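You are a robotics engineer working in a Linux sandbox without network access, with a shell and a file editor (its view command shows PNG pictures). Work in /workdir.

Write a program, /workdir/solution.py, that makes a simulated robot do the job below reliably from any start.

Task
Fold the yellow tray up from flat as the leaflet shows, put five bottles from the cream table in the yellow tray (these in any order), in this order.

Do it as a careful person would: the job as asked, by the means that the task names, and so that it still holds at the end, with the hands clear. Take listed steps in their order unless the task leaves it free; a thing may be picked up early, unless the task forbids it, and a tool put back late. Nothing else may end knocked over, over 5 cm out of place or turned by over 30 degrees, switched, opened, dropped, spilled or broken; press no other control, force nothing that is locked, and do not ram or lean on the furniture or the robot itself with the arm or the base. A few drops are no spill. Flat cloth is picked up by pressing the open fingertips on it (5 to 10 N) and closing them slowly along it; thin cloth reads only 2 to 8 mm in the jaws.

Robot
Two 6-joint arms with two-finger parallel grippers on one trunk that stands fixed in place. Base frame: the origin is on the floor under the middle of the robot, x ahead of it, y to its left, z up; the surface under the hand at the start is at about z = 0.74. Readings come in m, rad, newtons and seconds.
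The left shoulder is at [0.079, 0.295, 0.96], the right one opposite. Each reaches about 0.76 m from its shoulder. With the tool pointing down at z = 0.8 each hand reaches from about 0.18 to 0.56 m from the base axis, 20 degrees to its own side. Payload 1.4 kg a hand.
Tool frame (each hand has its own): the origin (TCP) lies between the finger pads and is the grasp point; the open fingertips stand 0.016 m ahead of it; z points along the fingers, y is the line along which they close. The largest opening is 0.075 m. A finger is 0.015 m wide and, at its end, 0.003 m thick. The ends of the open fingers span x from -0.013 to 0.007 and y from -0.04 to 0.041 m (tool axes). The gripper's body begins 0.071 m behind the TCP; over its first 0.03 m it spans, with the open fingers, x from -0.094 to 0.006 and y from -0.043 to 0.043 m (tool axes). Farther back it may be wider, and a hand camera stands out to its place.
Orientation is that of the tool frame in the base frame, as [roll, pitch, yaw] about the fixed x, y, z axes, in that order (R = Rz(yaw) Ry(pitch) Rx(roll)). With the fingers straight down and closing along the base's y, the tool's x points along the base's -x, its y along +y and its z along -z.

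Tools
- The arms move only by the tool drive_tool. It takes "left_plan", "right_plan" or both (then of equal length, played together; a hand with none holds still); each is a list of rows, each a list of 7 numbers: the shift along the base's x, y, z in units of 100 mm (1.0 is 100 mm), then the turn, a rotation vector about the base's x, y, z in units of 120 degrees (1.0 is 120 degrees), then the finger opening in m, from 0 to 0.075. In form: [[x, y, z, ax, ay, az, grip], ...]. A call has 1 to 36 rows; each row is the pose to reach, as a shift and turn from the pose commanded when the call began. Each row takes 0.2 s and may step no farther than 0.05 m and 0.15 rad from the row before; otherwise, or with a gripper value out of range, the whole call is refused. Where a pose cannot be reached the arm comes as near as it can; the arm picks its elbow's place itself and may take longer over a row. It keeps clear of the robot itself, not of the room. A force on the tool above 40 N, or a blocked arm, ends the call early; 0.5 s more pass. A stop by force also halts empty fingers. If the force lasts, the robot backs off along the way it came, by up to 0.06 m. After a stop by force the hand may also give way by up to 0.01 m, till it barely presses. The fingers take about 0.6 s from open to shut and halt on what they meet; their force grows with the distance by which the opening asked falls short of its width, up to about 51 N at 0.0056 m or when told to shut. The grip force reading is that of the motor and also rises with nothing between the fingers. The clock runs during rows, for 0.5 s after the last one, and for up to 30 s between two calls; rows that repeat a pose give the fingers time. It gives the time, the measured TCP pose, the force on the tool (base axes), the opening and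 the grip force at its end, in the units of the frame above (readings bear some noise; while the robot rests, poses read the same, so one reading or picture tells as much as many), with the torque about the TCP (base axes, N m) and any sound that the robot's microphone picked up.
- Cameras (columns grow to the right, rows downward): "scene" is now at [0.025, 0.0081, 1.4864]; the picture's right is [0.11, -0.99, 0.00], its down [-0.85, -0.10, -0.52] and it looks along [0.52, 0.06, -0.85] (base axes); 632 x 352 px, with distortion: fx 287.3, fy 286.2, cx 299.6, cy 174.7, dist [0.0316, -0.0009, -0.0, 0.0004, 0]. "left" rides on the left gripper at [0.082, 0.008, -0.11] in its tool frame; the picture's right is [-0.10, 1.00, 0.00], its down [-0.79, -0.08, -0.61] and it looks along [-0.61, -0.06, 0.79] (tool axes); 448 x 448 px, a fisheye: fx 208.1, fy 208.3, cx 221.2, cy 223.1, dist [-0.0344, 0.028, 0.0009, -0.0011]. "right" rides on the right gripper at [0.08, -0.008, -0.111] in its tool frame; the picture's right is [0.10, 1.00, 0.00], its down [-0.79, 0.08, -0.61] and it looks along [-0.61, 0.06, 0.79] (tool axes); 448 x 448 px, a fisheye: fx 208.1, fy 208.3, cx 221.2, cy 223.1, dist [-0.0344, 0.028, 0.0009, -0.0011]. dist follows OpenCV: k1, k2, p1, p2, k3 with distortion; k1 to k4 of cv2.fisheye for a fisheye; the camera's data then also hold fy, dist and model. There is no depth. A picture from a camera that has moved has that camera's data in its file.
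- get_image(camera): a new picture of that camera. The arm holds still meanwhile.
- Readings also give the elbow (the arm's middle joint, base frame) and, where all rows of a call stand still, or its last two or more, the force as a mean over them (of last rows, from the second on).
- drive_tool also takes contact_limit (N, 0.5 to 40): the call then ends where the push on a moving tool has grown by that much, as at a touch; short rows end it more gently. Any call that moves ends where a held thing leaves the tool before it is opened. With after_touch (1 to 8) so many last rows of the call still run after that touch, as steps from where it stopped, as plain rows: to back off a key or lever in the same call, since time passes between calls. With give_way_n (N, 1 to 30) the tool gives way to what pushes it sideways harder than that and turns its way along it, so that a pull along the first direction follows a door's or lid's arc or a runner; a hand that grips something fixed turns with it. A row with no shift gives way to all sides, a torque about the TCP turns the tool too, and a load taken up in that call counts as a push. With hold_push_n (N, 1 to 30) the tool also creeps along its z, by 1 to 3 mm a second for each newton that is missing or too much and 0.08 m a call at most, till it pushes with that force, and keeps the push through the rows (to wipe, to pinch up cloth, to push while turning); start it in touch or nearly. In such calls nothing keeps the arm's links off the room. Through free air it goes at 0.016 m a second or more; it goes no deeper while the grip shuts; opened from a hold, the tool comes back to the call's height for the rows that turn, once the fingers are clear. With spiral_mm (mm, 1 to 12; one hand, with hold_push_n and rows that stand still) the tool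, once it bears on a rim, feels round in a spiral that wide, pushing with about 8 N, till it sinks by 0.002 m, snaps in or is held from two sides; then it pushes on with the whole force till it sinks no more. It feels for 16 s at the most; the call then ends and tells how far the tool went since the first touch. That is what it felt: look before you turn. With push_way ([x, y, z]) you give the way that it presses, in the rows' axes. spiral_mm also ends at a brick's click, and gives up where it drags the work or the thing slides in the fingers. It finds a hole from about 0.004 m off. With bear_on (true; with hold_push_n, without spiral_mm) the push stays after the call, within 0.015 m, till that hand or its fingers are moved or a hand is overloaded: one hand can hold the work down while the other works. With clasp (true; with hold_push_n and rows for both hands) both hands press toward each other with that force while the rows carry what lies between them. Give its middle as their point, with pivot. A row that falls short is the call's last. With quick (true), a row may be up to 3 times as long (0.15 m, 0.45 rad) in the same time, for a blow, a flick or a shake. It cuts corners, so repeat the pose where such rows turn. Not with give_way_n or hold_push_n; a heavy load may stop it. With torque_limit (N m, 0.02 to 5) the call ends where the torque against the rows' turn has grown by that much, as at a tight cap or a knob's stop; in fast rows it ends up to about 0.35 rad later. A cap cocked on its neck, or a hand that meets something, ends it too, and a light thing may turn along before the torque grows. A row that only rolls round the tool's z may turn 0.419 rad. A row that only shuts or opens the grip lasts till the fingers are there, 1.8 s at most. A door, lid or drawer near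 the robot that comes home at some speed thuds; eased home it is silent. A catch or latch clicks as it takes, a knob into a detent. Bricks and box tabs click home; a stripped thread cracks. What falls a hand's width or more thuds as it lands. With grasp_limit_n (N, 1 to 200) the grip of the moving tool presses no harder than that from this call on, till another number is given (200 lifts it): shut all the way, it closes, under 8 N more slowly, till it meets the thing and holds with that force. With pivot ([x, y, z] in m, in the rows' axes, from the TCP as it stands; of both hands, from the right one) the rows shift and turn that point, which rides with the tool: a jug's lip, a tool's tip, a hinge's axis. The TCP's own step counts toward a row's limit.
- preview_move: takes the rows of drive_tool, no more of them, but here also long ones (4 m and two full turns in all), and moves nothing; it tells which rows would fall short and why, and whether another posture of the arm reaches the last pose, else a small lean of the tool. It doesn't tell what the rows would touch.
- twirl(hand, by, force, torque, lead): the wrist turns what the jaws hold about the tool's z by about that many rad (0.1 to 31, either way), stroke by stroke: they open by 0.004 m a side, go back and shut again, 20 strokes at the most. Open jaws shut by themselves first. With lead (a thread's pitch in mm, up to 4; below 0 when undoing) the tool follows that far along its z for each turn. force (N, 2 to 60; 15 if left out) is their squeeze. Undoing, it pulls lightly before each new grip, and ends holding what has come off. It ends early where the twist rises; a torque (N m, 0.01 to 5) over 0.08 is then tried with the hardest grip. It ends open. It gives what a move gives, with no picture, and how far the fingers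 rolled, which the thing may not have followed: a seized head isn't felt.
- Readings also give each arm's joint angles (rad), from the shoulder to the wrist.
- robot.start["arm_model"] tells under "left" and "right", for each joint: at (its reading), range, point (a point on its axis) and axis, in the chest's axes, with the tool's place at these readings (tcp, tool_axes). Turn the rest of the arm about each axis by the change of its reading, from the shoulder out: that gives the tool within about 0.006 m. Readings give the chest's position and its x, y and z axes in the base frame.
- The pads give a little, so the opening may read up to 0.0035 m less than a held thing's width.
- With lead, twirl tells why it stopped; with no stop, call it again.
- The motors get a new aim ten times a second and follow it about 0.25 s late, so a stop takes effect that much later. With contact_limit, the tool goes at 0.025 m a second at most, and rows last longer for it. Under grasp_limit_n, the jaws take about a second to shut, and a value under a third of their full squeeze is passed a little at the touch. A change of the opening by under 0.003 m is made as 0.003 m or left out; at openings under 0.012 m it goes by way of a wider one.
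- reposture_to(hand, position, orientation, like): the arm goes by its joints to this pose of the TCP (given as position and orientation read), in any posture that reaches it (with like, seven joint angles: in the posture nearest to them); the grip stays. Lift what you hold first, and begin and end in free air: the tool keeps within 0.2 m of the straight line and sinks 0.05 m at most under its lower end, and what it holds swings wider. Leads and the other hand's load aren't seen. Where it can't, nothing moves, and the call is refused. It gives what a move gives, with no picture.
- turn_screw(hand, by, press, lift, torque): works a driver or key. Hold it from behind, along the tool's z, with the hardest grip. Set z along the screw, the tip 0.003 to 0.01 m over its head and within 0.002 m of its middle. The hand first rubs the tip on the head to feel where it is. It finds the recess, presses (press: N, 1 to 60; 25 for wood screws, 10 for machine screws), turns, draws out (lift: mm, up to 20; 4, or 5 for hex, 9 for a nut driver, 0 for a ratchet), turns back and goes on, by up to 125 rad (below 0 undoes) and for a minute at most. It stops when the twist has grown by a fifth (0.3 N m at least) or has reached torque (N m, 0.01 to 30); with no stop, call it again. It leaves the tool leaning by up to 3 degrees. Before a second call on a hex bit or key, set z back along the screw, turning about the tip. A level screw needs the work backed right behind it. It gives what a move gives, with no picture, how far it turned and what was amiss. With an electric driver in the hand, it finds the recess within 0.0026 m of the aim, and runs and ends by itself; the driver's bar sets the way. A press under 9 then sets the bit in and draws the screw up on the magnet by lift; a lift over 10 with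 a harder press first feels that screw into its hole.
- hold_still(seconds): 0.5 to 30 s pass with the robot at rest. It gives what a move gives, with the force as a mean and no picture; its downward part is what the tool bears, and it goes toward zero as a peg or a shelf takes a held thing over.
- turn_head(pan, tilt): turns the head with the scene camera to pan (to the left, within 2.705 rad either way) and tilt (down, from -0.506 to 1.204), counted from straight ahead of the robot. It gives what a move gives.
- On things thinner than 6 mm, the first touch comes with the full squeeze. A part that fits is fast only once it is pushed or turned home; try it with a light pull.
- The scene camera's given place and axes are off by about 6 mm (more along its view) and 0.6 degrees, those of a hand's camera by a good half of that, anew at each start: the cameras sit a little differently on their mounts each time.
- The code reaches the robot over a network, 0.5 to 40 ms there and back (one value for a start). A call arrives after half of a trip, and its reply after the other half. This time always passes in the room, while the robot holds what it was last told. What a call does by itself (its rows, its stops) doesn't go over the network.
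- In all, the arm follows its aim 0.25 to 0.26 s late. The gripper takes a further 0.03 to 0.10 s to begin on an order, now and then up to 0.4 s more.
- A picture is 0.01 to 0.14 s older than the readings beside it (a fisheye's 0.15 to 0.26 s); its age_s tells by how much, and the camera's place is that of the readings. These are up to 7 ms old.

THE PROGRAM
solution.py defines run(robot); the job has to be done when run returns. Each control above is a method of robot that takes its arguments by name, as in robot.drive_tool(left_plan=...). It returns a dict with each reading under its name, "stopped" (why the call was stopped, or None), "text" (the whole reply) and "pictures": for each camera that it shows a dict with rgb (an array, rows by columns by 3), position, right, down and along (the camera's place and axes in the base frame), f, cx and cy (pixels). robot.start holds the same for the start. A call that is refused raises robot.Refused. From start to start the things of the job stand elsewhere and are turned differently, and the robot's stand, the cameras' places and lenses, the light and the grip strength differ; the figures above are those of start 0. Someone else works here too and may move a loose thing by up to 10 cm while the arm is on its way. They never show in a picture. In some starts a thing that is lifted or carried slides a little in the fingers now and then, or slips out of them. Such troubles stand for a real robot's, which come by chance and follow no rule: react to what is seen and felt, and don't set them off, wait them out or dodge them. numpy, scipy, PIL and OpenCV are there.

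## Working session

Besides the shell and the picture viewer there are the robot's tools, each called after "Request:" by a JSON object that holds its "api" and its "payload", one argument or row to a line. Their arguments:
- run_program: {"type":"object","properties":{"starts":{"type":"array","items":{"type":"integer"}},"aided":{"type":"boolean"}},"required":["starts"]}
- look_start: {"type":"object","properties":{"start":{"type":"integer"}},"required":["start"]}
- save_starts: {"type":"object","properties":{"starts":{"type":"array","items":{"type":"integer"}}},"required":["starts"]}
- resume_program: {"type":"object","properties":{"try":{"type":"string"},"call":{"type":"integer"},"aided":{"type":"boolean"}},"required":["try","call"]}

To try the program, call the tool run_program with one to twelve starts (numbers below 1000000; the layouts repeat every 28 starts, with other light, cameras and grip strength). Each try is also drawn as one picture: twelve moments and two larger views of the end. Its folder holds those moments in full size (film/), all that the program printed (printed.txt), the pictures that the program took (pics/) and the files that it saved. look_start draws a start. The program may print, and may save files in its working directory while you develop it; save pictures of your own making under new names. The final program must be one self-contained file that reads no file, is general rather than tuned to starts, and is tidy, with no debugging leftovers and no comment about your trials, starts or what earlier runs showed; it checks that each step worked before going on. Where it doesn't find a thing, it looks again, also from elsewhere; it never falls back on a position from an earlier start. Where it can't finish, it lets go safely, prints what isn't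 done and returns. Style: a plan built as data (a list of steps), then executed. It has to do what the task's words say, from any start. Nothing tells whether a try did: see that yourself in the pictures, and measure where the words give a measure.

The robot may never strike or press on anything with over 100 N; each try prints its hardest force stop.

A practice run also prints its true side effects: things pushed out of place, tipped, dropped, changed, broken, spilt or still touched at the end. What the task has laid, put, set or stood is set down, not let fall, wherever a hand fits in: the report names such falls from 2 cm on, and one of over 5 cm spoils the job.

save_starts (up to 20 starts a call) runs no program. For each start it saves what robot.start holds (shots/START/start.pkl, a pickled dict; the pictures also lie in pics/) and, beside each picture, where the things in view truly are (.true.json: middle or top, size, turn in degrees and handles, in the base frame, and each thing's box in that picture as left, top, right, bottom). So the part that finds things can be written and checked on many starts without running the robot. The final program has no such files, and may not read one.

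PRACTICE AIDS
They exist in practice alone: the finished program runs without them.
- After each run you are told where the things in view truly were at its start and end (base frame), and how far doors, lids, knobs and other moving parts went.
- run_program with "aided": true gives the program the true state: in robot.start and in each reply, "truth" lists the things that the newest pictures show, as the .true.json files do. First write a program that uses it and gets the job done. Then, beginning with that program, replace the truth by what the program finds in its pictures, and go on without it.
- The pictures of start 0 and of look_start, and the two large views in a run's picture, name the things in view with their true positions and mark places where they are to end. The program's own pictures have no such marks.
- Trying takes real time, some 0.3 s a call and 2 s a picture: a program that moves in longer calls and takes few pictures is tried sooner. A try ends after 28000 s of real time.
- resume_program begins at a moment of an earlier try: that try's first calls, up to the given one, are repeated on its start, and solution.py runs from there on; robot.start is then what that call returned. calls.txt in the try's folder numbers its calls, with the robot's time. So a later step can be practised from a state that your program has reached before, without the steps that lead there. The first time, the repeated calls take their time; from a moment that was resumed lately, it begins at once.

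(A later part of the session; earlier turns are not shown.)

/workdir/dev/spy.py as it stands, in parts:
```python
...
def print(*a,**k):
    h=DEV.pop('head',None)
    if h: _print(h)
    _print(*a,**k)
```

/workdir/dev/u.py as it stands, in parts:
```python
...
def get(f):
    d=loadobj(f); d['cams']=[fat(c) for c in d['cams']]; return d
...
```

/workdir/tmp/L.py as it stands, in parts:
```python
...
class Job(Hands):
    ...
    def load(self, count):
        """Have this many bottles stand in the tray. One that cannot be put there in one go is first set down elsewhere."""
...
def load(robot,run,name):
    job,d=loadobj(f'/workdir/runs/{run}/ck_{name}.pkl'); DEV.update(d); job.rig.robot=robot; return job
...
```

```bash
cd /workdir && sed -n 1,260p src/j_steps.py
```

```text
# ---------------------------------------------------------------- the steps of the job

SPOTS = [(-.027, .064), (-.027, -.064), (0, 0), (.027, .064), (.027, -.064)]      # for the bottles; the near ones are filled first


def swept(works=(), trays=()):
    """The low spheres (x, y, z, radius) of some works and of the tray at some places, where no bottle may stand."""
    spheres = [np.c_[work.spheres.reshape(-1, 3), np.tile(BULK, len(work.spheres))] for work in works]
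    for tray in trays:
        spheres += [np.insert(tray.rim(), 3, .008, 1), np.insert(tray.at(np.outer([-.05, 0, .05], Y)), 3, .06, 1)]
    spheres = np.concatenate(spheres)
    return spheres[spheres[:, 2] - spheres[:, 3] < TABLE + HEIGHT + .012]


def clearance(bottle, zone):
    return (bottle.distance(zone[:, :3]) - zone[:, 3]).min(initial=1)


class Job(Hands):
    """The work on the tray and the bottles. Each step looks at what it has done, and raises Trouble if that fell short."""

    def __init__(self, robot):
        super().__init__(robot)
        self.hold, self.stage = None, None      # the work by which a hand holds the tray, and for what stage
        self.zone = np.zeros((0, 4))            # what the folding is expected to sweep

    # ---- taking stock

    def survey(self):
        """Find the blank, learn the arms' errors from views of it, and map the table."""
        if self.surveyed:
            return
        self.tray = self.find_blank()
        self.go_home()
        before = self.tray = self.find_blank()
        self.calibrate()
        after = self.find_blank()
        if np.linalg.norm(after.centre - before.centre) > .006 or abs(after.yaw - before.yaw) > 2:
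            raise Trouble('the blank was moved')
        cameras, centre = [self.rig.picture(name) for name in ('scene', *SIDES)], self.tray.centre
        if not self.fit(cameras):
            raise Trouble('the cameras disagree about the blank')
        for camera in cameras:
            camera.p = camera.p + centre - self.tray.centre
        self.tray.centre = centre
        self.rig.scene = cameras[0].p, cameras[0].R
        self.room.find_edges(cameras, self.tray)
        self.room.find_bottles(cameras, self.tray)
        self.room.find_leaflet(cameras[0], self.tray)
        self.surveyed = True

    def find_blank(self):
        camera, blank = self.rig.picture('scene'), self.tray.folded({})
        locate(blank, camera, range(-88, 90, 4))
        track(blank, [camera])
        self.room = Room(blank)
        return blank

    def inspect(self):
        """With both hands out of the way, find the tray, its shape and the bottles anew."""
        self.let_go()
        cameras = [self.rig.picture(name) for name in ('scene', *SIDES)]
        places = [(camera.p, camera.R) for camera in cameras]
        if not self.fit(cameras, self.unsure):
            for camera, place in zip(cameras, places):
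                camera.p, camera.R = place
            locate(self.tray, cameras[0], self.tray.yaw + np.arange(-60, 61, 4))
            if not self.fit(cameras, self.unsure):
                raise Trouble('the tray was not made out')
        self.count_bottles(cameras)

    def recover(self):
        """After a mishap, an end that is rolled in but not latched may have sprung open."""
        self.unsure |= {('outer', e) for e in (1, -1) if self.tray.angles['top', e] > CURLED} - self.locked
        self.inspect()

    def count_bottles(self, cameras):
        """Tell the bottles that stand in the tray from the others; those put there earlier may be hidden by now."""
        self.room.find_bottles(cameras, self.tray)
        found = [(bottle, bottle.seen_from(self.tray)) for bottle in self.room.bottles]
        inside = {bottle: own for bottle, own in found if len(self.locked) == len(HINGES) and own.standing and (abs(own.foot[:2]) < [HALF_WIDTH, HALF_LENGTH]).all()}
        hidden = [bottle for bottle in self.loaded if all(own.distance(bottle.middle) > .01 for _, own in found)]
        self.room.bottles = [bottle for bottle, _ in found if bottle not in inside]
        self.loaded = [*inside.values(), *hidden[:max(BOTTLES - len(found), 0)]]

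    def search(self):
        """Look for bottles from above the tray too."""
        self.inspect()
        cameras = [self.rig.picture(name) for name in ('scene', *SIDES)]
        for side, arm in self.arms.items():
            bearing = math.degrees(math.atan2(*(self.tray.centre - arm.chain.points[0])[1::-1]))
            self.travel(side, Way(self.tray.centre + swing(X, bearing, Y) * -.02 + UP * .13, aimed(bearing, 5), OPEN))
            cameras.append(self.rig.picture(side))
            self.go_home()
        self.fit(cameras)
        self.count_bottles(cameras)

    def let_go(self):
        """Open each hand, draw it back along its fingers and take it home; one that is hindered tries again after the other."""
        for side in sorted(SIDES, key=lambda side: bool(self.hold) and side == self.hold.side) * 2:
            arm = self.arms[side]
            with contextlib.suppress(Trouble):
                if self.free(side, arm.spheres()[None])[0] < .01 and arm.point()[2] < TABLE + .075:
                    here = Way(arm.point(), arm.pose()[1], arm.grip)
                    self.rig.move(side, let_off(here, min(max(arm.width + .02, .03), OPEN)), .015, grasp_limit_n=200)
                self.rest(side)
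        if self.tray.angles['wall', -1] > 60 and not self.locked:
            self.tray.angles['wall', -1] = springback(100)
            self.unsure.discard(('wall', -1))
        self.hold = self.stage = None
        self.go_home()

    # ---- preparing a move

    def begin(self, choice):
        """Choose how to do a move, go to its start and look from there."""
        other = [self.arms[OTHER[choice.side]].spheres()]
        work = self.choose(choice, other, firm=self.room.bottles)
        if work.margin < -.004 or any(clearance(bottle, swept([work])) < -.002 for bottle in self.room.bottles):
            zone = swept([self.choose(choice, other)], [self.tray])
            self.inspect()
            self.make_room(zone)
            raise Trouble(f'the {work.side} hand had no room to {work.script.__name__.replace("_", " ")}')
        self.approach(work)
        return work

    def approach(self, work):
        if not self.hold:
            self.rest(OTHER[work.side], work.spheres)
        self.travel(work.side, self.tray.place(work.phases(self.tray)['near'])[0])
        self.look(work.side)

    def play(self, work, *phases, step=.012, **options):
        ways = work.phases(self.tray)
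        self.go(work.side, sum((ways[phase] for phase in phases), []), step, **options)

    def steady(self, stage):
        """Have the hand that does not work in this stage hold the near wall, with the tray where the other can work."""
        if self.stage == stage:
            return
        e = 1 if stage == -1 else -1
        stations, grip, ahead = None, None, work_ahead(self.tray.angles, stage)
        if self.hold and self.hold.side == HAND_AT[e]:
            hold = Choice(self.hold.side, clamp, self.tray.angles, **self.hold.setting)
            stations, grip, _ = self.placing(self.tray, hold, ahead, self.room.bottles)
        if grip and grip.margin > .002:
            self.slide(grip, stations)
        else:
            if self.hold:
                self.inspect()
            hold = ways_to_clamp(self.tray.angles, e)
            if self.choose(hold).margin < .003:
                self.fetch(ways_to_clamp(self.tray.angles, -e), [hold, *ahead])
                self.inspect()
            self.fetch(hold, ahead)
        self.stage = stage

    def fetch(self, hold, ahead):
        """Take hold of the near wall and slide the tray to where the work ahead can be done."""
        def plan(firm):
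            stations, grip, works = self.placing(self.tray, hold, ahead, firm)
            if grip is None or grip.margin < -.004:
                raise Trouble('no place was found to work on the tray')
            return (grip, stations), swept([grip, *works], stations)

        grip, stations = self.cleared(plan)
        self.take_hold(grip)
        self.slide(grip, stations)

    def slide(self, grip, stations):
        """Slide the tray along some stations, and once more if the pictures show it off the last."""
        arm, goal = self.arms[grip.side], stations[-1]
        for _ in range(2):
            here = stations[0]
            if length(goal.centre - here.centre) < .006 and abs(goal.yaw - here.yaw) < 3:
                return
            held = arm.aim().but(p=here.local(arm.aim().p), R=here.T.T @ arm.aim().R, force=NO_FORCE)
            ways = [station.place([held.but(UP * .003)])[0] for station in stations]
            self.rest(OTHER[grip.side], [arm.spheres_at(way) for way in ways])
            self.rig.move(grip.side, [ways[0].but(rows=2), *ways[1:], ways[-1].but(-UP * .003, rows=2),
                                      ways[-1].but(-UP * .003, force=-10 * UP, rows=3)], .012, .06)
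            self.tray = goal.folded(self.tray.angles)
            if not self.fit([self.picture('scene'), self.picture(OTHER[grip.side])]):
                raise Trouble('the tray did not follow the hand')
            stations = [self.tray, goal]

    def take_hold(self, work):
        self.approach(work)
        self.play(work, 'near', 'straddle')
        self.play(work, 'pinch', grasp_limit_n=200)
        if not .001 < self.arms[work.side].width < .005:
            raise Trouble('the near wall is not between the fingers')
        self.rig.move(work.side, [self.arms[work.side].aim().but(force=-12 * UP, rows=2)])
        self.hold = work

    # ---- folding

    def crease_near_wall(self):
        """Pin the blank where it lies with one hand and crease the near wall with the other."""
        shape = self.tray.angles
        if shape['wall', -1] >= CREASED:
            return

        def plan(firm):
            plans = []
            for e in (1, -1):
                raised = {**shape, ('ear', -1, e): max(shape['ear', -1, e], 20)}
                works = [self.choose(choice, firm=firm) for choice in (ways_to_flick(shape, -1, e), ways_to_stroke(raised, -1, e))]
                other = np.r_[works[0].spheres[::4], works[1].spheres[::2]]
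                works.append(self.choose(ways_to_pin({**shape, ('wall', -1): 80}, -1, e), other, firm=firm))
                plans.append((min(work.merit for work in works) + .003 * (shape['ear', -1, e] > 11), e, works))
            _, e, works = max(plans, key=lambda plan: plan[0])
            return (e, works[2]), swept(works, [self.tray])

        if not len(self.zone):
            self.forecast()
        e, work = self.cleared(plan)
        self.approach(work)
        self.play(work, 'near', 'press')
        self.hold = work
        self.crease(-1, e)
        self.inspect()

    def crease_far_wall(self):
        if self.tray.angles['wall', 1] < CREASED:
            self.steady('wall')
            self.crease(1, 1)

    def crease(self, s, e):
        """Raise an ear off the table and swing its wall up by it, until the wall stays up far enough to be clamped."""
        wall, ear = ('wall', s), ('ear', s, e)
        for _ in range(9):
            shape = self.tray.angles
            if shape[wall] >= CREASED:
                return
            if shape[ear] < 11 and shape[wall] < 14:
                work = self.begin(ways_to_flick(shape, s, e))
                self.land(work.side, work.phases(self.tray)['land'][0])
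                self.play(work, 'lift', step=.02)
            else:
                work = self.begin(ways_to_stroke(shape, s, e))
                phases = work.phases(self.tray)
                self.go(work.side, phases['near'] + phases['scoop'] + phases['pinch'], .008, grasp_limit_n=200)
                if not .001 < self.arms[work.side].width < .006:
                    raise Trouble('the ear is not between the fingers')
                self.go(work.side, phases['swing'])
                self.rig.wait(20 if 55 < work.setting['top'] < 85 else 2)
                self.go(work.side, phases['leave'])
            self.look(work.side, [wall, ear])
        raise Trouble('the wall does not stay up')

    def stand_far_wall(self):
        if self.tray.angles['wall', 1] >= STANDING or self.tray.angles['ear', 1, 1] > TURNED_IN:
            return
        self.steady('wall')
        work = self.begin(ways_to_overfold(self.tray.angles, 1))
        self.play(work, 'near', 'straddle')
        self.play(work, 'pinch')
```

```bash
cd /workdir && sed -n 261,500p src/j_steps.py; cat src/k_plan.py; cat dev/z3.py; cat mk3.sh; cat dryall.sh
```

```text
        if not .001 < self.arms[work.side].width < .009:
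            raise Trouble('the far wall is not between the fingers')
        phases = work.phases(self.tray, depth=np.clip(self.where(work.side)[2], .009, .03))
        self.go(work.side, phases['swing'])
        self.rig.wait(20)
        self.go(work.side, phases['leave'])
        self.look(work.side, [('wall', 1), ('ear', 1, 1)])
        if self.tray.angles['wall', 1] < STANDING:
            raise Trouble('the far wall does not stand')

    def turn_ear_in(self, s, e):
        ear = 'ear', s, e
        if self.tray.angles[ear] > TURNED_IN:
            return
        self.steady(e)
        work = self.begin(ways_to_fold_ear(self.tray.angles, s, e))
        phases = work.phases(self.tray)
        self.go(work.side, phases['near'] + phases['sweep'])
        self.go(work.side, phases['pinch'] + phases['leave'])
        self.look(work.side, [ear])
        if self.tray.angles[ear] <= TURNED_IN:
            raise Trouble('the ear sprang back')

    def lift_flap(self, e):
        if self.tray.angles['outer', e] + self.tray.angles['top', e] > LIFTED:
            return
        self.steady(e)
        work = self.begin(ways_at_flap(raise_flap, self.tray.angles, e))
        self.play(work, 'near', 'wait')
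        held = self.arms[self.hold.side].aim()
        eased = held.but(force=NO_FORCE)
        self.rig.move(self.hold.side, [eased.but(rows=2), eased.but(UP * .028, rows=4)])
        self.play(work, 'slip')
        self.rig.move(self.hold.side, [eased.but(rows=4), held.but(rows=3)])
        self.play(work, 'bend', 'leave')
        self.look(work.side, [('outer', e)])
        if self.tray.angles['outer', e] <= LIFTED:
            raise Trouble('the end flap stayed down')

    def close_end(self, e):
        """Roll the flap over the ears and click its tabs into the floor."""
        if ('inner', e) in self.locked:
            return
        self.steady(e)
        self.rig.clicked = False
        try:
            for _ in range(3):
                self.snap(self.begin(ways_at_flap(latch, self.tray.angles, e)) if self.tray.rolled(e) else self.roll(e))
                if self.is_ajar(e):
                    self.press_down(e)
                    self.is_ajar(e)
                if self.rig.clicked:
                    return
            raise Trouble('the tabs did not click home')
        finally:
            if self.rig.clicked:
                held = {hinge for hinge in HINGES if hinge[0] == 'wall' or hinge[-1] == e}
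                self.tray.angles.update({**dict.fromkeys(held, 90), **end_shape(e, 90, 82, 97)})
                self.locked, self.unsure = self.locked | held, self.unsure - held

    def is_ajar(self, e):
        """Whether an end has neither clicked nor, as the cameras show it, sprung open."""
        if self.rig.clicked:
            return False
        self.look(HAND_AT[e], [('outer', e)])
        return self.tray.rolled(e)

    def level_end(self, e):
        """Press a latched end down, so that its tabs sit deep in their slots."""
        if self.tray.angles['top', e] < 90:
            if self.hold:
                self.inspect()
            self.press_down(e)
            self.tray.angles.update(end_shape(e, 90, 90, 90))

    def roll(self, e):
        """Roll a flap in, and give the work that follows, for which the hand is then in place."""
        shape = self.tray.angles
        work = self.begin(ways_at_flap(roll_again if shape['top', e] + shape['inner', e] > 85 else roll_end, shape, e))
        phases = work.phases(self.tray)
        self.go(work.side, phases['near'] + phases['behind'])
        self.push(work.side, phases['push'], 16)
        work.script = latch
        return work

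    def snap(self, work):
        """Work the tabs into their slots. The squeeze also shows just where the end is."""
        side, flat = work.side, 0
        self.play(work, 'straddle')
        for _ in range(4):
            self.play(work, 'squeeze', grasp_limit_n=200)
            width = self.arms[side].width
            if not .006 < width < .02:
                raise Trouble('the end is not between the fingers')
            self.tray.centre = self.tray.at(Y * (self.where(side) - work.phases(self.tray)['squeeze'][0].p))
            phases, flat = work.phases(self.tray, width=width), flat + (width < .0105)
            self.go(side, phases['drag'], pressing=True)
            if self.rig.clicked or flat == 2:
                break
        self.go(side, phases['leave'])

    def press_down(self, e):
        work = self.begin(ways_to_press(self.tray.angles, e))
        self.play(work, 'near', 'above')
        phases = work.phases(self.tray)
        miss = Y * (phases['above'][0].p - self.where(work.side))
        self.go(work.side, [way.but(miss) for way in phases['press']], pressing=True)
        self.go(work.side, phases['leave'])

    # ---- bottles

    def forecast(self):
        """Reckon what the later stages will sweep, so that a bottle is seldom set aside twice."""
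        tray, zones = self.tray.folded({('wall', -1): 45}), []
        for stage, e in (('wall', -1), (1, -1), (-1, 1)):
            hold, ahead = ways_to_clamp(tray.angles, e), work_ahead(tray.angles, stage)
            if self.margins(hold, tray).max() < .003:
                hold, ahead = ways_to_clamp(tray.angles, -e), [hold, *ahead]
            stations, grip, works = self.placing(tray, hold, ahead)
            zones.append(swept([grip, *works] if grip else [], stations))
            tray = stations[-1].folded(UPRIGHT if stage == 'wall' else {('ear', s, stage): 90 for s in (1, -1)})
        self.zone = np.concatenate(zones)

    def cleared(self, plan):
        """Make a plan and clear the zone that it sweeps; where a bottle cannot be moved, plan anew round it."""
        firm = []
        while True:
            result, zone = plan(firm)
            stuck = self.make_room(zone, firm)
            if not stuck:
                return result
            firm += stuck

    def make_room(self, zone, firm=()):
        """Set aside the bottles that stand in a zone, and give those for which no way was found."""
        for _ in range(BOTTLES + 1):
            blocking = [bottle for bottle in self.room.bottles if bottle not in firm and clearance(bottle, zone) < .006]
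            plan = self.plan_carry(blocking, lambda bottle: self.parking(bottle, zone), (-45, 0, 45))
            if not plan:
                break
            self.move_bottle(*plan)
        self.go_home()
        return blocking

    def parking(self, bottle, zone):
        """A few good places for a bottle outside a zone, with their costs."""
        room = self.room
        feet = Map([room.near + .035, room.right + .04], [.68, room.left - .07], TABLE, .02).points.reshape(-1, 3)
        middles, others = feet + UP * HEIGHT / 2, [other for other in room.bottles if other is not bottle]
        around = np.min([room.gaps(middles, .06), self.tray.distances(middles).min(-1) - .055,
                         *(other.distance(middles) - .045 for other in others)], 0)
        reach = np.min([length((feet - arm.chain.points[0])[:, :2]) for arm in self.arms.values()], 0)
        feet, reach = (column[(around > 0) & (reach < .6)] for column in (feet, reach))
        now, later = (A([clearance(Bottle(foot), spheres) for foot in feet]) for spheres in (zone, self.zone))
        costs = (.5 * np.maximum(.018 - now, 0) + 1. * (now < .008) + .08 * np.maximum(.025 - later, 0)
                 + .01 * length(feet - bottle.foot) + .015 * abs(reach - .42))
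        places = {}
        while len(places) < 4 and len(costs) and costs.min() < 1:
            foot = feet[np.argmin(costs)]
            places[tuple(self.tray.local(foot))] = costs.min()
            costs[length(feet - foot) < .05] = 1
        return places

    def plan_carry(self, bottles, places, headings):
        """A good way to take one of some bottles to one of its places (tray frame, with costs), and that bottle."""
        reaches = [(length((bottle.foot - arm.chain.points[0])[:2]), side, bottle) for bottle in bottles for side, arm in self.arms.items()]
        plans = []
        for reach, side, bottle in sorted(reaches, key=lambda row: row[0]):
            others, goals = [other for other in self.bottles() if other is not bottle], {}
            for place, cost in places(bottle).items():
                line = np.linspace(bottle.middle, self.tray.at(place) + UP * .03, 30)
                rise = (.095 if any(other.distance(line).min() < RADIUS + .006 for other in others)
                        else .068 if self.tray.distances(line).min() < .04 else .025)
                goals[(*place, rise)] = cost + .02 * rise
            if not goals or reach > .68:
                continue
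            idle = self.arms[OTHER[side]].spheres_at(ALOFT[OTHER[side]])
            choice = ways_to_carry(side, self.tray, self.arms[side].chain.points[0], bottle, goals, headings)
            plans.append((self.choose(choice, [idle], shortlist=400, firm=others, loose=()), bottle))
            if plans[-1][0].merit > min(ENOUGH - .003 - choice.costs.min(), .003) and plans[-1][0].margin > .004:
                break
        return max((plan for plan in plans if plan[0].margin > -.004), key=lambda plan: plan[0].merit, default=None)

    def move_bottle(self, work, bottle):
        side, arm, goal, rise = work.side, self.arms[work.side], A(work.setting['goal'][:3]), work.setting['goal'][3]
        self.rest(OTHER[side], work.spheres)
        arm.error = np.zeros(3)
        self.travel(side, self.tray.place(work.phases(self.tray)['near'])[0])
        if refine(bottle, [self.rig.picture(side)], self.tray, (.016, .004)) < .45:
            raise Trouble('the bottle is no longer there')
        ways = work.phases(self.tray, bottle=bottle.seen_from(self.tray))
        self.go(side, ways['near'] + ways['down'])
        self.go(side, ways['shut'], grasp_limit_n=25)
        if not .032 < arm.width < .041:
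            raise Trouble('the bottle is not between the fingers')
        inside, below = goal[2] > CARD / 2, min(self.where(side, ways['shut'][0].tool)[2] - ways['shut'][0].p[2], 0)
        try:
            self.go(side, ways['carry'], .02, carrying=True)
            bottle.foot, bottle.axis = self.tray.at(goal) + UP * rise, UP
            if inside:
                self.look(side)
            self.go(side, [way.but(UP * below) for way in ways['lower']], .01, carrying=True)
        except Trouble:
            if arm.width > .03:
                here = Way(self.where(side), self.tray.T.T @ arm.pose()[1], arm.grip)
                self.go(side, [here.but(p=[*here.p[:2], ways['back'][0].p[2] - TIP[2]]), *ways['back']])
            raise
        self.go(side, [way.but(UP * below) for way in ways['leave']], grasp_limit_n=200)
        bottle.foot = self.tray.at(goal)
        if inside:
            self.room.bottles.remove(bottle)
            self.loaded.append(Bottle(goal))

    def load(self, count):
        """Have this many bottles stand in the tray. One that cannot be put there in one go is first set down elsewhere."""
        if self.hold:
            self.inspect()
        self.zone = self.zone[:0]
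        for _ in range(4):
            if not self.room.bottles and len(self.loaded) < count:
                self.search()
            if len(self.loaded) >= count:
                return
            spots = {(v, u, CARD): .003 * np.sign(v) for v, u in SPOTS if all(bottle.distance(A([v, u, .03])) > RADIUS for bottle in self.loaded)}
            spots = {spot: cost - min(spots.values()) for spot, cost in spots.items()}
            plan = (self.plan_carry(self.room.bottles, lambda bottle: spots, (-20, 0, 20))
                    or self.plan_carry(self.room.bottles, lambda bottle: self.parking(bottle, A([[*bottle.middle, .04]])), (-45, 0, 45)))
            if not plan:
                break
            self.move_bottle(*plan)
        raise Trouble('no way was found to move a bottle' if self.room.bottles else 'no more bottles were found')

    def check(self):
        self.inspect()
        if len(self.loaded) < BOTTLES:
            raise Trouble('a bottle is not in its place')


# ---------------------------------------------------------------- the plan

WALLS, ENDS = {1: 'far', -1: 'near'}, {1: 'left', -1: 'right'}
PLAN = [
    ('survey the table', Job.survey, ()),
    ('crease the near wall', Job.crease_near_wall, ()),
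    ('crease the far wall', Job.crease_far_wall, ()),
    ('stand the far wall up', Job.stand_far_wall, ()),
    *((f'turn in the {WALLS[s]} {ENDS[e]} ear', Job.turn_ear_in, (s, e)) for e in (1, -1) for s in (1, -1)),
    *((f'lift the {ENDS[e]} flap', Job.lift_flap, (e,)) for e in (-1, 1)),
    ('roll the left end in and latch it', Job.close_end, (1,)),
    ('press the left end level', Job.level_end, (1,)),
    ('roll the right end in and latch it', Job.close_end, (-1,)),
    ('press the right end level', Job.level_end, (-1,)),
    *((f'put bottle {count} in the tray', Job.load, (count,)) for count in range(1, BOTTLES + 1)),
    ('take the hands clear and check the result', Job.check, ()),
]
TRIES = 4           # of each step


def run(robot):
    """Go through the plan. After a mishap, take stock and go through it again; steps that are done are passed over."""
    job, mishaps = Job(robot), [0] * len(PLAN)
    while max(mishaps) < TRIES:
        index = 0
        try:
            if job.surveyed:
                job.recover()
            for index, (_, step, arguments) in enumerate(PLAN):
                step(job, *arguments)
            return
        except (Trouble, robot.Refused) as trouble:
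            print(f'{PLAN[index][0]}: {trouble}')
            mishaps[index] += 1
    with contextlib.suppress(Trouble, robot.Refused):
        job.let_go()
    print('Not done:', '; '.join(name for name, *_ in PLAN[index:]))
def run(robot):
    j=Job(robot); DEV['loud']=True; DEV['keep']=True; steps(j)
#!/bin/bash
cd /workdir; cat src/*.py dev/h.py dev/spy.py "$@" dev/tail.py > solution.py; cat src/*.py dev/h.py > tmp/L.py; python3 -m py_compile solution.py
#!/bin/bash
# dryall.sh [layouts...] : dry runs in two processes -> tmp/dry_[01].txt
cd /workdir; cp tmp/L.py tmp/Ldry.py
python3 - "$@" <<'P' > tmp/drylist.txt
import glob,os,sys
rs=sorted(glob.glob('/workdir/runs/*/ck_0.pkl'),key=lambda s:int(s.split('/')[-2].split('_')[0])); d={int(r.split('start')[1].split('/')[0])%28:r.split('/')[-2] for r in rs}
for k in ([int(a) for a in sys.argv[1:]] or sorted(d)): print(d[k])
P
export OMP_NUM_THREADS=1 OPENBLAS_NUM_THREADS=1
for k in 0 1; do python3 dev/dry.py $(awk "NR%2==$k" tmp/drylist.txt) > tmp/dry_$k.txt 2>&1 & done; wait
```

```bash
cd /workdir && cat dev/h.py dev/spy.py dev/tail.py dev/dry.py; cat res.sh; cat src/f_sight.py
```

```text
# ===== dev harness
import os, pickle, io, contextlib, traceback, time
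np.set_printoptions(precision=4, suppress=True, linewidth=200)
def mm(x): return np.round(A(x)*1000,1)
class _P(pickle.Pickler):
    def reducer_override(s,o):
        if type(o).__name__=='function' and o.__module__==__name__: return (dict,([('__fn__',o.__name__)],))
        if not isinstance(o,type) and globals().get(type(o).__name__) is type(o) and type(o).__module__==__name__: return (dict,([('__cls__',type(o).__name__),*o.__dict__.items()],))
        return NotImplemented
def loadobj(f):
    memo={}
    def fix(o):
        if isinstance(o,dict):
            if id(o) in memo: return memo[id(o)]
            if '__fn__' in o: return globals()[o['__fn__']]
            d={k:fix(v) for k,v in o.items()}
            if '__cls__' in d: C=globals()[d.pop('__cls__')]; x=C.__new__(C); x.__dict__.update(d); d=x
            memo[id(o)]=d; return d
        if isinstance(o,list): return [fix(v) for v in o]
        if isinstance(o,tuple): return tuple(fix(v) for v in o)
        return o
    raw=pickle.load(open(f,'rb')); return fix(raw)
def dumpobj(o,f):
    with open(f,'wb') as h: _P(h).dump(o)
TN={('wall',1):'front wall',('wall',-1):'back wall'}
for _e,_s in((1,'right'),(-1,'left')): TN.update({('ear',1,_e):_s+' front ear',('ear',-1,_e):_s+' back ear',('outer',_e):_s+' outer wall',('top',_e):_s+' wall top',('inner',_e):_s+' inner wall'})
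DEV=dict(calls=0,truth={},bottles=[],pics=0,quiet=False)
class Spy:
    def __init__(s,r): s.r=r; s.start=r.start; s.take(r.start)
    def take(s,r):
        for t in r.get('truth',[]):
            if t['name']!='bottle': DEV['truth'][t['name'].replace('yellow tray','').strip()]=t
        if 'truth' in r: DEV['bottles']=[t for t in r['truth'] if t['name']=='bottle']
    def __getattr__(s,n):
        f=getattr(s.r,n)
        if not callable(f) or n=='Refused': return f
        def g(**k):
            r=f(**k); DEV['calls']+=1; s.take(r); DEV['time']=r.get('time',DEV.get('time'))
            extra=[l for l in r['text'].split('\n') if not l.startswith(('left_','right_','chest','head','time','left joints','right joints','stops so far'))]
            if extra and n!='get_image': print('   note:',DEV['calls'],[e[:260] for e in extra])
            return r
        return g
def truth():
    m=-1 if '' in DEV['truth'] and DEV['truth']['']['yaw']%360>180 else 1
    return {k:DEV['truth'].get(TN[(k[0],*(m*x for x in k[1:]))],{}).get('now',0.) for k in TN}
def truetray():
    t=DEV['truth']['']; return Tray([*t['centre'][:2],.74],t['yaw']%180-90)
def tang(full=False):
    t=truth(); old=DEV.setdefault('shown',{}); ks=[k for k,v in t.items() if (abs(v)>.7 if full else abs(v-old.get(k,0))>1.5)]; old.update({k:t[k] for k in ks})
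    return ' '.join(k[0][0]+''.join('+' if v>0 else '-' for v in k[1:])+'=%.0f'%t[k] for k in ks)
def save(name,job):
    r=job.rig.robot; job.rig.robot=None; dumpobj((job,dict(DEV)),f'ck_{name}.pkl'); job.rig.robot=r; print('CHECKPOINT',name,'call',DEV['calls'])
def load(robot,run,name):
    job,d=loadobj(f'/workdir/runs/{run}/ck_{name}.pkl'); DEV.update(d); job.rig.robot=robot; return job
def slim(cam):
    c=Camera.__new__(Camera); c.__dict__={k:v for k,v in cam.__dict__.items() if k not in('light','yellow','card','hues','hidden')}; return c
def fat(c):
    arms=c.arms; c.read_colours(); c.arms=arms; c.hidden|=arms; return c
def keep(job,cams,name):
    dumpobj(dict(cams=[slim(c) for c in cams],tray=job.tray,room=job.room,truth=truth(),all=DEV['truth'],bottles=DEV['bottles'],arms=job.rig.arms,hinges=DEV.get('hinges')),f'x_{name}.pkl')

# ---- dev tracing
def est(j,keys=None): return ' '.join(k[0][0]+''.join('+' if v>0 else '-' for v in k[1:])+'=%.0f'%v for k,v in j.tray.angles.items() if (k in keys if keys else abs(v)>.7))
def wrapm(cls,name,after):
    f=getattr(cls,name)
    def g(s,*a,**k):
        r=f(s,*a,**k); after(s,r,*a,**k); return r
    g.__name__=name; setattr(cls,name,g)
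def sw(w): return '%s %s %s m%d'%(w.side,w.script.__name__,{k:(int(v) if abs(v)>=1 else round(float(v),3)) if np.isscalar(v) else np.round(v,3).tolist() for k,v in w.setting.items() if k not in('s','e','bottle')},w.margin*1000)
_track=track
def track(*a,**k):
    r=_track(*a,**k); DEV['agree']=r.tolist(); return r
_fit=Hands.fit
def fit(j,cams,hinges=()):
    hinges=list(hinges); c0=j.tray.centre; y0=j.tray.yaw; DEV['pics']+=1
    DEV['hinges']=hinges
    if DEV.get('keep') or hinges: keep(j,cams,'%03d'%DEV['calls'])
    r=_fit(j,cams,hinges)
    if not r and not(DEV.get('keep') or hinges): keep(j,cams,'%03d'%DEV['calls'])
    ag=A(DEV['agree']).sum(0)
    if hinges or not r or DEV.get('loud') or ag[1]<.7*ag[0]: print('  fit',DEV['calls'],'OK' if r else 'FAIL',DEV['agree'],'moved',mm(j.tray.centre-c0)[:2],'%.1f'%(j.tray.yaw-y0),est(j,hinges) if hinges else '','|',(' '.join('%.0f'%truth()[k] for k in hinges) if hinges else tang()) if DEV['truth'] else '')
    return r
Hands.fit=fit
_app=Job.approach
def approach(j,w): print(' >',DEV['calls'],sw(w)); _app(j,w)
Job.approach=approach
_mb=Job.move_bottle
def move_bottle(j,w,b):
    print(' >',DEV['calls'],sw(w),b.foot[:2].round(3),'' if b.standing else 'LYING'); _mb(j,w,b)
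Job.move_bottle=move_bottle
def _go(j,r,side,ways,*a,**k):
    if DEV.get('loud'):
        w=ways[-1]; arm=j.arms[side]; print('   go',DEV['calls'],'lag',mm(j.where(side,w.tool)-w.p),'f',np.round(arm.felt(w.tool)@j.tray.T,1),'w',arm.width,tang())
wrapm(Hands,'go',_go)
wrapm(Hands,'land',lambda j,r,side,way:print('  landed',mm(j.where(side,way.tool)-way.p)))
wrapm(Hands,'placing',lambda j,r,*a:print('  place (%.2f %.2f %.0f) -> (%.2f %.2f %.0f) margin %.0f'%(*r[0][0].centre[:2],r[0][0].yaw,*r[0][-1].centre[:2],r[0][-1].yaw,r[1].margin*1000 if r[1] else -99)))
wrapm(Room,'find_bottles',lambda s,r,*a:print('  bottles',[b.foot[:2].round(2).tolist()+([] if b.standing else ['L']) for b in s.bottles]))
_real_run=run
wrapm(Job,'count_bottles',lambda j,r,*a:print('  loaded',[mm(b.foot[:2]).round().tolist() for b in j.loaded]) if j.loaded else 0)
def steps(j,first=0,last=99,tries=None):
    mish=[0]*len(PLAN); again=False; DEV.setdefault('ck',0)
    while max(mish)<(tries or DEV.get('tries',TRIES)):
        i=0
        try:
            if again and j.surveyed: j.recover()
            for i,(name,f,args) in enumerate(PLAN):
                if first<=i<=last:
                    c=DEV['calls']; buf=io.StringIO()
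                    DEV['head']='## %d %s t=%s'%(i,name,DEV.get('time')); getattr(j,f.__name__)(*args)
                    if DEV['calls']>c: save(str(i)+('_%d'%DEV['calls'] if os.path.exists(f'ck_{i}.pkl') else ''),j)
            print('ALL DONE t',DEV.get('time'),'mishaps',sum(mish)); return
        except (Trouble,j.rig.robot.Refused) as t:
            print('!! TROUBLE',i,'call',DEV['calls'],t,'|',est(j),'|',tang(1) if DEV['truth'] else ''); mish[i]+=1; again=True; first=0
    print('GAVE UP')
_print=print
def print(*a,**k):
    h=DEV.pop('head',None)
    if h: _print(h)
    _print(*a,**k)
_run=run
def run(robot):
    f=io.StringIO(); t0=time.process_time()
    with contextlib.redirect_stdout(f):
        try: _run(Spy(robot))
        except Exception: print(traceback.format_exc()[-1100:])
        print('cpu %.0f s'%(time.process_time()-t0))
    open('out.txt','w').write(f.getvalue())
# dry run of the planning from ck_0 checkpoints:  dry.py [-v] RUN...
exec(open('/workdir/dev/u.py').read())
V='-v' in sys.argv
class R:
    class Refused(Exception): pass
def dry(run,ck='0'):
    j=load(R(),run,ck); log=[]; S=dict(w=.003); j.heard=0; j.locked=set(); j.zone=np.zeros((0,4))
    fresh=Job.__new__(Job)
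    def drive(side,path,grips,torques,forces,**k):
        a=j.arms[side]; a.goal=a.order=path[-1]; a.read=path[-1]-a.offset; a.heading=np.zeros(6); a.grip=grips[-1]; a.force=forces[-1]; a.width=max(a.grip,S['w'])
        g=apart(a.chain.spheres(A(path),A(grips)),j.arms[OTHER[side]].spheres()).min()
        if g<0: log.append('ARMS%d'%(g*1000))
    j.rig.drive=drive; j.rig.wait=lambda s:0; j.rig.picture=lambda n:None; j.picture=lambda n:None
    def fit(c,h=()): j.unsure-=set(h); return True
    j.fit=fit; j.look=lambda *a,**k:None; j.count_bottles=lambda c:None; j.land=lambda side,way:j.go(side,[way]); j.push=lambda side,ways,l:j.go(side,ways)
    def inspect(): j.let_go(); log.append('|')
    j.inspect=inspect; globals()['refine']=lambda *a:1
    def approach(w):
        S['w']={'latch':.009,'roll_end':.009}.get(w.script.__name__,.003); Job.approach(j,w)
        log.append(w.script.__name__[:2]+(str(w.setting['top']) if 'top' in w.setting else '')+(':%d'%(w.margin*1000) if w.margin<.004 else ''))
        if V: print(w.side,w.script.__name__,w.setting,round(w.margin*1000))
    j.approach=approach
    def mb(w,b):
        S['w']=.037; f=b.foot.copy(); Job.move_bottle(j,w,b); log.append(('B' if w.setting['goal'][2]>0 else 'park')+w.side[0]+'t%d'%w.setting['tilt']+(':%d'%(w.margin*1000) if w.margin<.003 else ''))
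        if V: print('bottle',f,b.foot,w.setting,round(w.margin*1000))
    j.move_bottle=mb
    def ph(w): Job.snap(j,w); j.rig.clicked=True
    j.snap=ph; j.rig.clicked=False
    def slide(g,st):
        Job.slide(j,g,st); log.append('(%.2f %.2f %d)'%(*j.tray.centre[:2],j.tray.yaw))
    j.slide=slide
    t0=time.time(); head='(%.2f %.2f %d)'%(*j.tray.centre[:2],j.tray.yaw); bad=0
    while bad<3:
        try:
            for name,f,args in PLAN: getattr(j,f.__name__)(*args)
            break
        except Trouble as t:
            log.append('!!%s: %s!!'%(name,t)); bad+=1
            try: j.inspect()
            except Trouble as t: log.append('!!%s!!'%t)
    if bad: j.rig.robot=None; dumpobj({k:v for k,v in vars(j).items() if k in('tray','room','loaded','locked','zone')},'/workdir/tmp/dry_%s.pkl'%run)
    print(run,'OK' if not bad else 'BAD%d'%bad,'%ds'%(time.time()-t0),head,' '.join(log) if bad or V or '-l' in sys.argv else ' '.join(l for l in log if ':' in l or 'ARMS' in l or 'park' in l),flush=True); return j
if __name__=='__main__':
    names=[a for a in sys.argv[1:] if a[0]!='-']
    if names==['all']:
        d={int(r.split('start')[1])%28:os.path.basename(r) for r in runs() if os.path.exists(r+'/ck_0.pkl')}; names=[d[k] for k in sorted(d)]
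    for r in names: dry(r)
#!/bin/bash
# res.sh RUN CK [LAST] : build a resume program
cd /workdir; cat > dev/zr.py <<F
def run(robot):
    j=load(robot,'$1','$2'); DEV['loud']=${LOUD:-True}; DEV["tries"]=${TRIES:-2}; steps(j,$2+1,${3:-99})
F
./mk3.sh dev/zr.py; grep "CHECKPOINT $2 " runs/$1/out.txt

# ---------------------------------------------------------------- seeing the tray

class Edges:
    """The rim points that a camera should see, and the nearest edge of the card across each in its picture."""

    def __init__(self, camera, frames, radius, panels=None):
        keep = slice(None) if panels is None else panels[RIM[2]]
        points, out, panel, cut = (column[keep] for column in RIM)
        R, t, eye = frames[0][panel], frames[1][panel], camera.p
        normal, out = R[:, :, 2], (R @ out[..., None])[..., 0]
        points = (R @ (points + np.outer(dot(eye - t, normal) > CARD / 2, CARD * UP))[..., None])[..., 0] + t
        distance, ray, inside = np.linalg.norm(points - eye, axis=1), unit(points - eye), points - out * .002 - eye
        behind, before = np.split(cast(frames, eye, unit(np.r_[points + out * .003 - eye, inside])), 2)
        outline, face = np.isinf(behind), -dot(ray, out) * CARD / distance * camera.f[0]
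        pixels = camera.project(points)
        seen = ((before > np.linalg.norm(inside, axis=1) - .002) & (abs(dot(ray, normal)) > .15)
                & (outline | (cut & (face > 1.5)) | (panel == 0)) & (sample(camera.hidden, pixels, 1, 0) == 0))
        self.points, self.panel, self.cut, self.outline, pixels, out, normal = (
            column[seen] for column in (points, panel, cut, outline, pixels, out, normal))
        slopes = (camera.project(self.points[:, None] + 1e-4 * np.eye(3)) - pixels[:, None]) / 1e-4
        along = unit((np.cross(normal, out)[:, None] @ slopes)[:, 0] + 1e-9)
        across = along[:, ::-1] * [1, -1]
        across *= np.sign(dot(across, (out[:, None] @ slopes)[:, 0]))[:, None]
        self.slope = (slopes @ across[..., None])[..., 0]
        steps = np.arange(-radius - 3, radius + 3.01, .5)
        line = pixels[:, None] + across[:, None] * steps[:, None]
        value = sum(sample(camera.yellow, line + along[:, None] * k) for k in (-1.5, 0, 1.5)) / 3
        card, hidden = sample(camera.card, line), sample(camera.hidden, line, 1, 0)
        drop, where, row = value[:, :-4] - value[:, 4:], steps[2:-2], np.arange(len(pixels))
        share = drop / (value[:, :-4] + 25) * card[:, :-4] * (1 - hidden[:, 4:])
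        best = np.argmax((np.minimum(share, .3 + .2 * share) * (1 - .3 * abs(where) / radius))[:, 4:-4], 1) + 4
        near = best[:, None] + np.arange(-3, 4)
        weight = np.maximum(drop[row[:, None], near] - .4 * drop[row, best][:, None], 0)
        self.off = dot(weight, where[near]) / (weight.sum(1) + 1e-6)
        bare = card[row, np.minimum(best + 8, len(steps) - 1)] < .7
        self.found = (share[row, best] > .15) & (bare | ~self.outline)
        self.pixels, self.across = pixels, across

    def score(self):
        """How well the picture bears the rim out."""
        return ((self.found - .5) * np.where(self.outline, 1, .6) * np.where(self.cut, 1, .4)).sum()


def track(tray, cameras, free=(), radii=(12, 8, 6, 4, 3, 3)):
    """Shift the tray, bend the free creases and nudge the cameras until the rim lies on the pictures' edges.

    Gives, for each camera, how many rim points it should see and how many agree."""
    first = 3 + len(free)
    doubt = np.r_[.01, .01, .05, [.2] * len(free), np.concatenate([camera.doubt for camera in cameras])]
    total = np.zeros(len(doubt))
    for radius in radii:
        frames, rows, offs, trust = tray.frames(), [], [], []
        edges = [Edges(camera, frames, radius * (1 if camera.fisheye else .6)) for camera in cameras]
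        for k, (camera, edge) in enumerate(zip(cameras, edges)):
            p, g, panel = edge.points[edge.found], edge.slope[edge.found], edge.panel[edge.found]
            J = np.zeros((len(p), len(doubt)))
            J[:, :3] = np.c_[g[:, :2], np.cross(p - tray.centre, g)[:, 2]]
            for i, hinge in enumerate(free, 3):
                (_, point, axis, _), (R, t) = PANELS[hinge], (part[NAMES.index(hinge)] for part in frames)
                J[:, i] = np.cross(p - R @ point - t, g) @ R @ axis * MOVES[hinge][panel]
            J[:, first + 6 * k:][:, :6] = -np.c_[g, np.cross(p - camera.p, g)]
            rows.append(J)
            offs.append(edge.off[edge.found])
            trust.append((np.where(edge.cut, 1, .15) * np.where(edge.outline, 1, .4))[edge.found])
        J, off, trust, step = np.concatenate(rows), np.concatenate(offs), np.concatenate(trust), 0 * total
        for spread in radius * A([.8, .5, .3, .2]):
            weight = trust / (spread ** 2 + (off - J @ step) ** 2) * .5
            step = np.linalg.solve(J.T * weight @ J + np.diag(doubt ** -2.), J.T * weight @ off - total / doubt ** 2)
        total += step
        tray.centre, tray.yaw = tray.centre + [*step[:2], 0], tray.yaw + math.degrees(step[2])
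        for hinge, bend in zip(free, step[3:]):
            tray.angles[hinge] += math.degrees(bend)
        for camera, nudge in zip(cameras, step[first:].reshape(-1, 6)):
            camera.p, camera.R = camera.p + nudge[:3], turn(nudge[3:]) @ camera.R
    return A([(len(edge.off), (edge.found & (abs(edge.off) < 1.5)).sum()) for edge in edges])


def silhouette(camera, frames, panels):
    """The pixels that some panels cover."""
    image = np.zeros(camera.card.shape, np.uint8)
    for (*_, outline), R, t in itertools.compress(zip(PANELS.values(), *frames), panels):
        points = np.linspace(outline, np.roll(outline, -1, 0), 6, False, axis=1).reshape(-1, 2) @ R[:, :2].T + t
        for face in camera.project(points + R[:, 2] * np.linspace(0, CARD, 3)[:, None, None]):
            cv2.fillPoly(image, [np.round(face * 16).astype(np.int32)], 1, shift=4)
    return image


def guess(tray, cameras, hinge):
    """Try a crease at all angles and keep the one that the pictures bear out best; in doubt, the one expected.

    An end that was rolled in before is tried shut and at all stages of springing open."""
    shapes = [{hinge: angle} for angle in np.arange(-4, 93, 4.)]
    if hinge[0] == 'outer' and tray.angles['top', hinge[1]] > CURLED:
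        shapes = [end_shape(hinge[1], outer, *curl) for outer in range(12, 73, 6) for curl in ((12, 4), (45, 8), (56, 62))]
        shapes.append({**end_shape(hinge[1], 90, 72, 107), ('wall', 1): 88, ('wall', -1): 89})
    trials = [tray.folded(shape).frames() for shape in shapes]
    scores = A([-.15 * abs(shape[hinge] - tray.angles[hinge]) for shape in shapes])
    for camera in cameras:
        card = cv2.morphologyEx((camera.card > .5).astype(np.uint8), cv2.MORPH_CLOSE, np.ones((7, 7), np.uint8))
        area = (np.linalg.norm(tray.centre - camera.p) / camera.f[0]) ** 2 / 2e-5
        evidence = (camera.card - 1 + grown(card, 1)) * (1 - camera.hidden) * (1 - silhouette(camera, trials[0], ~MOVES[hinge])) * area
        scores += [evidence[silhouette(camera, frames, MOVES[hinge]) > 0].sum()
                   + .5 * Edges(camera, frames, 4 if camera.fisheye else 1.5, MOVES[hinge]).score() for frames in trials]
    tray.angles.update(shapes[np.argmax(scores)])


class Map:
    """A grid over the table's plane, rows along x and columns along y."""

    def __init__(self, low, high, z, cell):
        self.low, self.cell = A(low, float), cell
        self.x, self.y = (np.arange(a, b, cell) for a, b in zip(low, high))
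        self.points = np.stack(np.broadcast_arrays(self.x[:, None], self.y, z), -1)

    def draw(self, polygons):
        image = np.zeros(self.points.shape[:2], np.uint8)
        for corners in polygons:
            cv2.fillConvexPoly(image, np.round((corners[:, :2] - self.low) / self.cell * 16).astype(np.int32)[:, ::-1], 1, shift=4)
        return image


def locate(tray, camera, yaws):
    """Search the whole table for the tray, in the shape that it is thought to have."""
    z, cell, half = tray.centre[2], .004, .28
    table, patch = Map([-.1, -.6], [1.1, .8], z, cell), Map(tray.centre[:2] - half, tray.centre[:2] + half, z, cell)
    pixels = camera.project(table.points)
    card = ((2 * sample(camera.card, pixels) - 1) * (1 - sample(camera.hidden, pixels, 1, 0))).astype(np.float32)
    matches = []
    for yaw in yaws:
        shadow = patch.draw([camera.p + (corners - camera.p) * (z - camera.p[2]) / (corners[:, 2:] - camera.p[2])
                             for corners in Tray(tray.centre, yaw, tray.angles).outlines()])
        template = 2 * shadow.astype(np.float32) - cv2.dilate(shadow, np.ones((9, 9), np.uint8))
        _, score, _, (column, row) = cv2.minMaxLoc(cv2.matchTemplate(card, template, cv2.TM_CCORR))
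        matches.append((score / abs(template).sum(), yaw, table.points[row, column] + [half, half, 0]))
    score, tray.yaw, tray.centre = max(matches, key=lambda match: match[0])
    return score


def mount_shift(arm, cameras):
    """How far a hand camera sits from its given place, by where it shows the open fingertips; None if it does not."""
    tips = A([[.0083, y - .0007, .0119] for y in (-.0385, .0385)])
    shifts, (p, R) = [], arm.mount
    for camera in cameras:
        pixels = [fingertip_pixel(camera, near) for near in camera.project(tips, p, R)]
        if all(pixel is not None for pixel in pixels):
            fit = least_squares(lambda x: (camera.project(tips, p + x, R) - pixels).ravel(), np.zeros(3))
            if abs(fit.fun).max() < 1:
                shifts.append(fit.x)
    return np.median(shifts, 0) if shifts else None


def calibrate(views, blank):
    """Fit the arms' joint offsets and play and their cameras' mounts to their views of the blank, and give its place.

    For each arm, views lists cameras, each with the tray as it was fitted to that camera alone."""
    data = [(arm, mount_shift(arm, [camera for camera, _ in pairs]),
             *map(A, zip(*[(camera.read, camera.heading, seen.local(camera.p), seen.T.T @ camera.R) for camera, seen in pairs])))
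            for arm, pairs in views.items()]

    def placed(x):
        return Tray(blank.centre + [*x[:2], 0], blank.yaw + math.degrees(x[2]))

    def misfit(x):
        tray, errors = placed(x), [x[:3] / [.01, .01, .015]]
        for (arm, shift, read, heading, p_seen, R_seen), own in zip(data, x[3:].reshape(-1, 18)):
            p, R = arm.chain.fk(read + own[:6] - own[6:12] * heading)[:2]
            place, axes = arm.mounted(own[12:15], own[15:])
            errors += [(p + R @ place - tray.at(p_seen)).ravel() / .0015,
                       rotvec(R @ axes @ np.swapaxes(tray.T @ R_seen, 1, 2)).ravel() / .006,
                       own[:6] / [.015, .015, .02, .04, .04, .04], (own[6:12] - .005) / .004, own[15:] / .004,
                       own[12:15] / .003 if shift is None else (own[12:15] - shift) / .0002]
        return np.concatenate(errors)

    start = np.concatenate([np.zeros(3)] + [np.r_[arm.offset, arm.play, arm.mount_shift, arm.mount_turn] for arm in views])
    x = least_squares(misfit, start, loss='soft_l1', x_scale=.01).x
    for arm, own in zip(views, x[3:].reshape(-1, 18)):
        arm.goal = arm.goal + own[:6] - arm.offset
        arm.offset, arm.play, arm.mount_shift, arm.mount_turn = own[:6], np.maximum(own[6:12], 0), own[12:15], own[15:]
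    return placed(x)
```

```bash
cd /workdir && ls runs | tail -40 | tr '\n' ' '; ls runs/084_start20 | head -30; cat dev/u.py; python3 - <<'P'
import json,glob
for f in sorted(glob.glob('shots/20/pics/*scene*.true.json')+glob.glob('shots/20/*scene*.true.json')):
    for t in json.load(open(f)) if isinstance(json.load(open(f)),list) else json.load(open(f)).get('things',[]):
        if 'tray ' not in t['name']: print(t)
P
```

```text
081_start25 081_start3 081_start4 081_start5 081_start6 081_start7 081_start8 081_start9 082_start7 083_start7 084_start10 084_start11 084_start12 084_start13 084_start15 084_start16 084_start17 084_start18 084_start20 084_start21 084_start22 084_start23 085_start15 086_start15 087_start20 088_start20 089_start23 090_start20 091_start24 091_start27 091_start28 091_start29 091_start30 091_start31 091_start32 091_start33 091_start34 091_start35 091_start47 091_start54 calls.txt
ck_0.pkl
ck_1.pkl
ck_10.pkl
ck_2.pkl
ck_3.pkl
ck_4.pkl
ck_5.pkl
ck_6.pkl
ck_7.pkl
ck_8.pkl
ck_9.pkl
film
film.png
out.txt
pics
printed.txt
solution.py
x_037.pkl
x_039.pkl
x_042.pkl
x_044.pkl
x_046.pkl
x_048.pkl
x_050.pkl
x_053.pkl
x_055.pkl
x_061.pkl
x_063.pkl
x_069.pkl
import sys,pickle,json,glob,os
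exec(open('/workdir/tmp/L.py').read())
def lay(n):
    st=pickle.load(open(f'/workdir/shots/{n}/start.pkl','rb')); th={}
    for f in glob.glob(f'/workdir/shots/{n}/pics/*.true.json'):
        d=json.load(open(f)); d=d if isinstance(d,list) else d['things']
        for t in d: th[(t['name'],tuple(np.round(t['centre'],2)) if t['name']=='bottle' else 0)]=t
    t=th['yellow tray',0]; tray=Tray([*t['centre'][:2],.74],t['yaw']%180-90)
    return st,tray,A([t['centre'] for k,t in th.items() if k[0]=='bottle']),th
def tile(ims,cols,sc=1):
    while len(ims)%cols: ims.append(ims[0]*0)
    im=np.vstack([np.hstack(ims[i:i+cols]) for i in range(0,len(ims),cols)]); cv2.imwrite('/workdir/tmp/m.png',cv2.resize(im,None,fx=sc,fy=sc,interpolation=cv2.INTER_AREA))
def topview(cam,room,tray,b=()):
    m=Map([.15,tray.centre[1]-.47],[.9,tray.centre[1]+.47],.74,.003); px=cam.project(m.points).astype(np.float32)
    im=cv2.remap(cam.rgb,px[...,0],px[...,1],cv2.INTER_LINEAR)[:,:,::-1].copy(); f=lambda p:tuple(int(v) for v in ((A(p[:2])-m.low)/m.cell)[::-1])
    cv2.rectangle(im,f([room.near,room.right]),f([1,room.left]),(255,0,0),1)
    R,lo,hi=room.leaflet; cv2.polylines(im,[A([f(R@A(p)) for p in((lo[0],lo[1]),(lo[0],hi[1]),(hi[0],hi[1]),(hi[0],lo[1]))])],True,(0,0,255),1)
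    for p in b: cv2.circle(im,f(p),2,(255,0,255),-1)
    for o in room.bottles: cv2.circle(im,f(o.middle),7,(0,255,0) if o.standing else (0,0,255),1)
    return im[::-1,::-1].copy()
def get(f):
    d=loadobj(f); d['cams']=[fat(c) for c in d['cams']]; return d
def overlay(cam,tray,r=3,dots=True):
    im=cam.rgb[:,:,::-1].copy(); k=1; o=0
    if not cam.fisheye:
        x0,y0=np.clip(cam.project(tray.centre).astype(int)-100,0,[432,152]); im=cv2.resize(im[y0:y0+200,x0:x0+200],(448,448),interpolation=cv2.INTER_CUBIC); k=448/200; o=A([x0,y0])-.5+.5/k
    e=Edges(cam,tray.frames(),r)
    if dots:
        for p,f,off in zip(e.pixels,e.found,e.off): cv2.circle(im,tuple(((p-o)*k*16).astype(int).tolist()),16,(255,0,0) if f and abs(off)<1.5 else (0,0,255),-1,shift=4)
    return im
class Fake:
    def __init__(s,st): s.start=st
def runs(pat='*'): return sorted(glob.glob(f'/workdir/runs/{pat}'),key=lambda s:(int(os.path.basename(s).split('_')[0]),s))
{'name': 'yellow tray', 'centre': [0.517, 0.173, 0.741], 'size': [0.226, 0.138, 0.003], 'yaw': -84.0, 'tilt': 0, 'foot_top_z': [0.74, 0.743], 'box': [279, 152, 356, 201]}
{'name': 'bottle', 'centre': [0.402, -0.033, 0.778], 'size': [0.038, 0.038, 0.076], 'yaw': -170.0, 'tilt': 0, 'foot_top_z': [0.74, 0.816], 'box': [363, 223, 375, 234]}
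{'name': 'bottle', 'centre': [0.425, 0.432, 0.778], 'size': [0.038, 0.038, 0.076], 'yaw': -124.0, 'tilt': 0, 'foot_top_z': [0.74, 0.816]}
{'name': 'bottle', 'centre': [0.728, 0.407, 0.778], 'size': [0.038, 0.038, 0.076], 'yaw': 106.0, 'tilt': 0, 'foot_top_z': [0.74, 0.816], 'box': [277, 99, 287, 119]}
{'name': 'bottle', 'centre': [0.635, -0.069, 0.778], 'size': [0.038, 0.038, 0.076], 'yaw': -105.0, 'tilt': 0, 'foot_top_z': [0.74, 0.816]}
{'name': 'bottle', 'centre': [0.489, 0.489, 0.778], 'size': [0.038, 0.038, 0.076], 'yaw': 1.0, 'tilt': 0, 'foot_top_z': [0.74, 0.816]}
```

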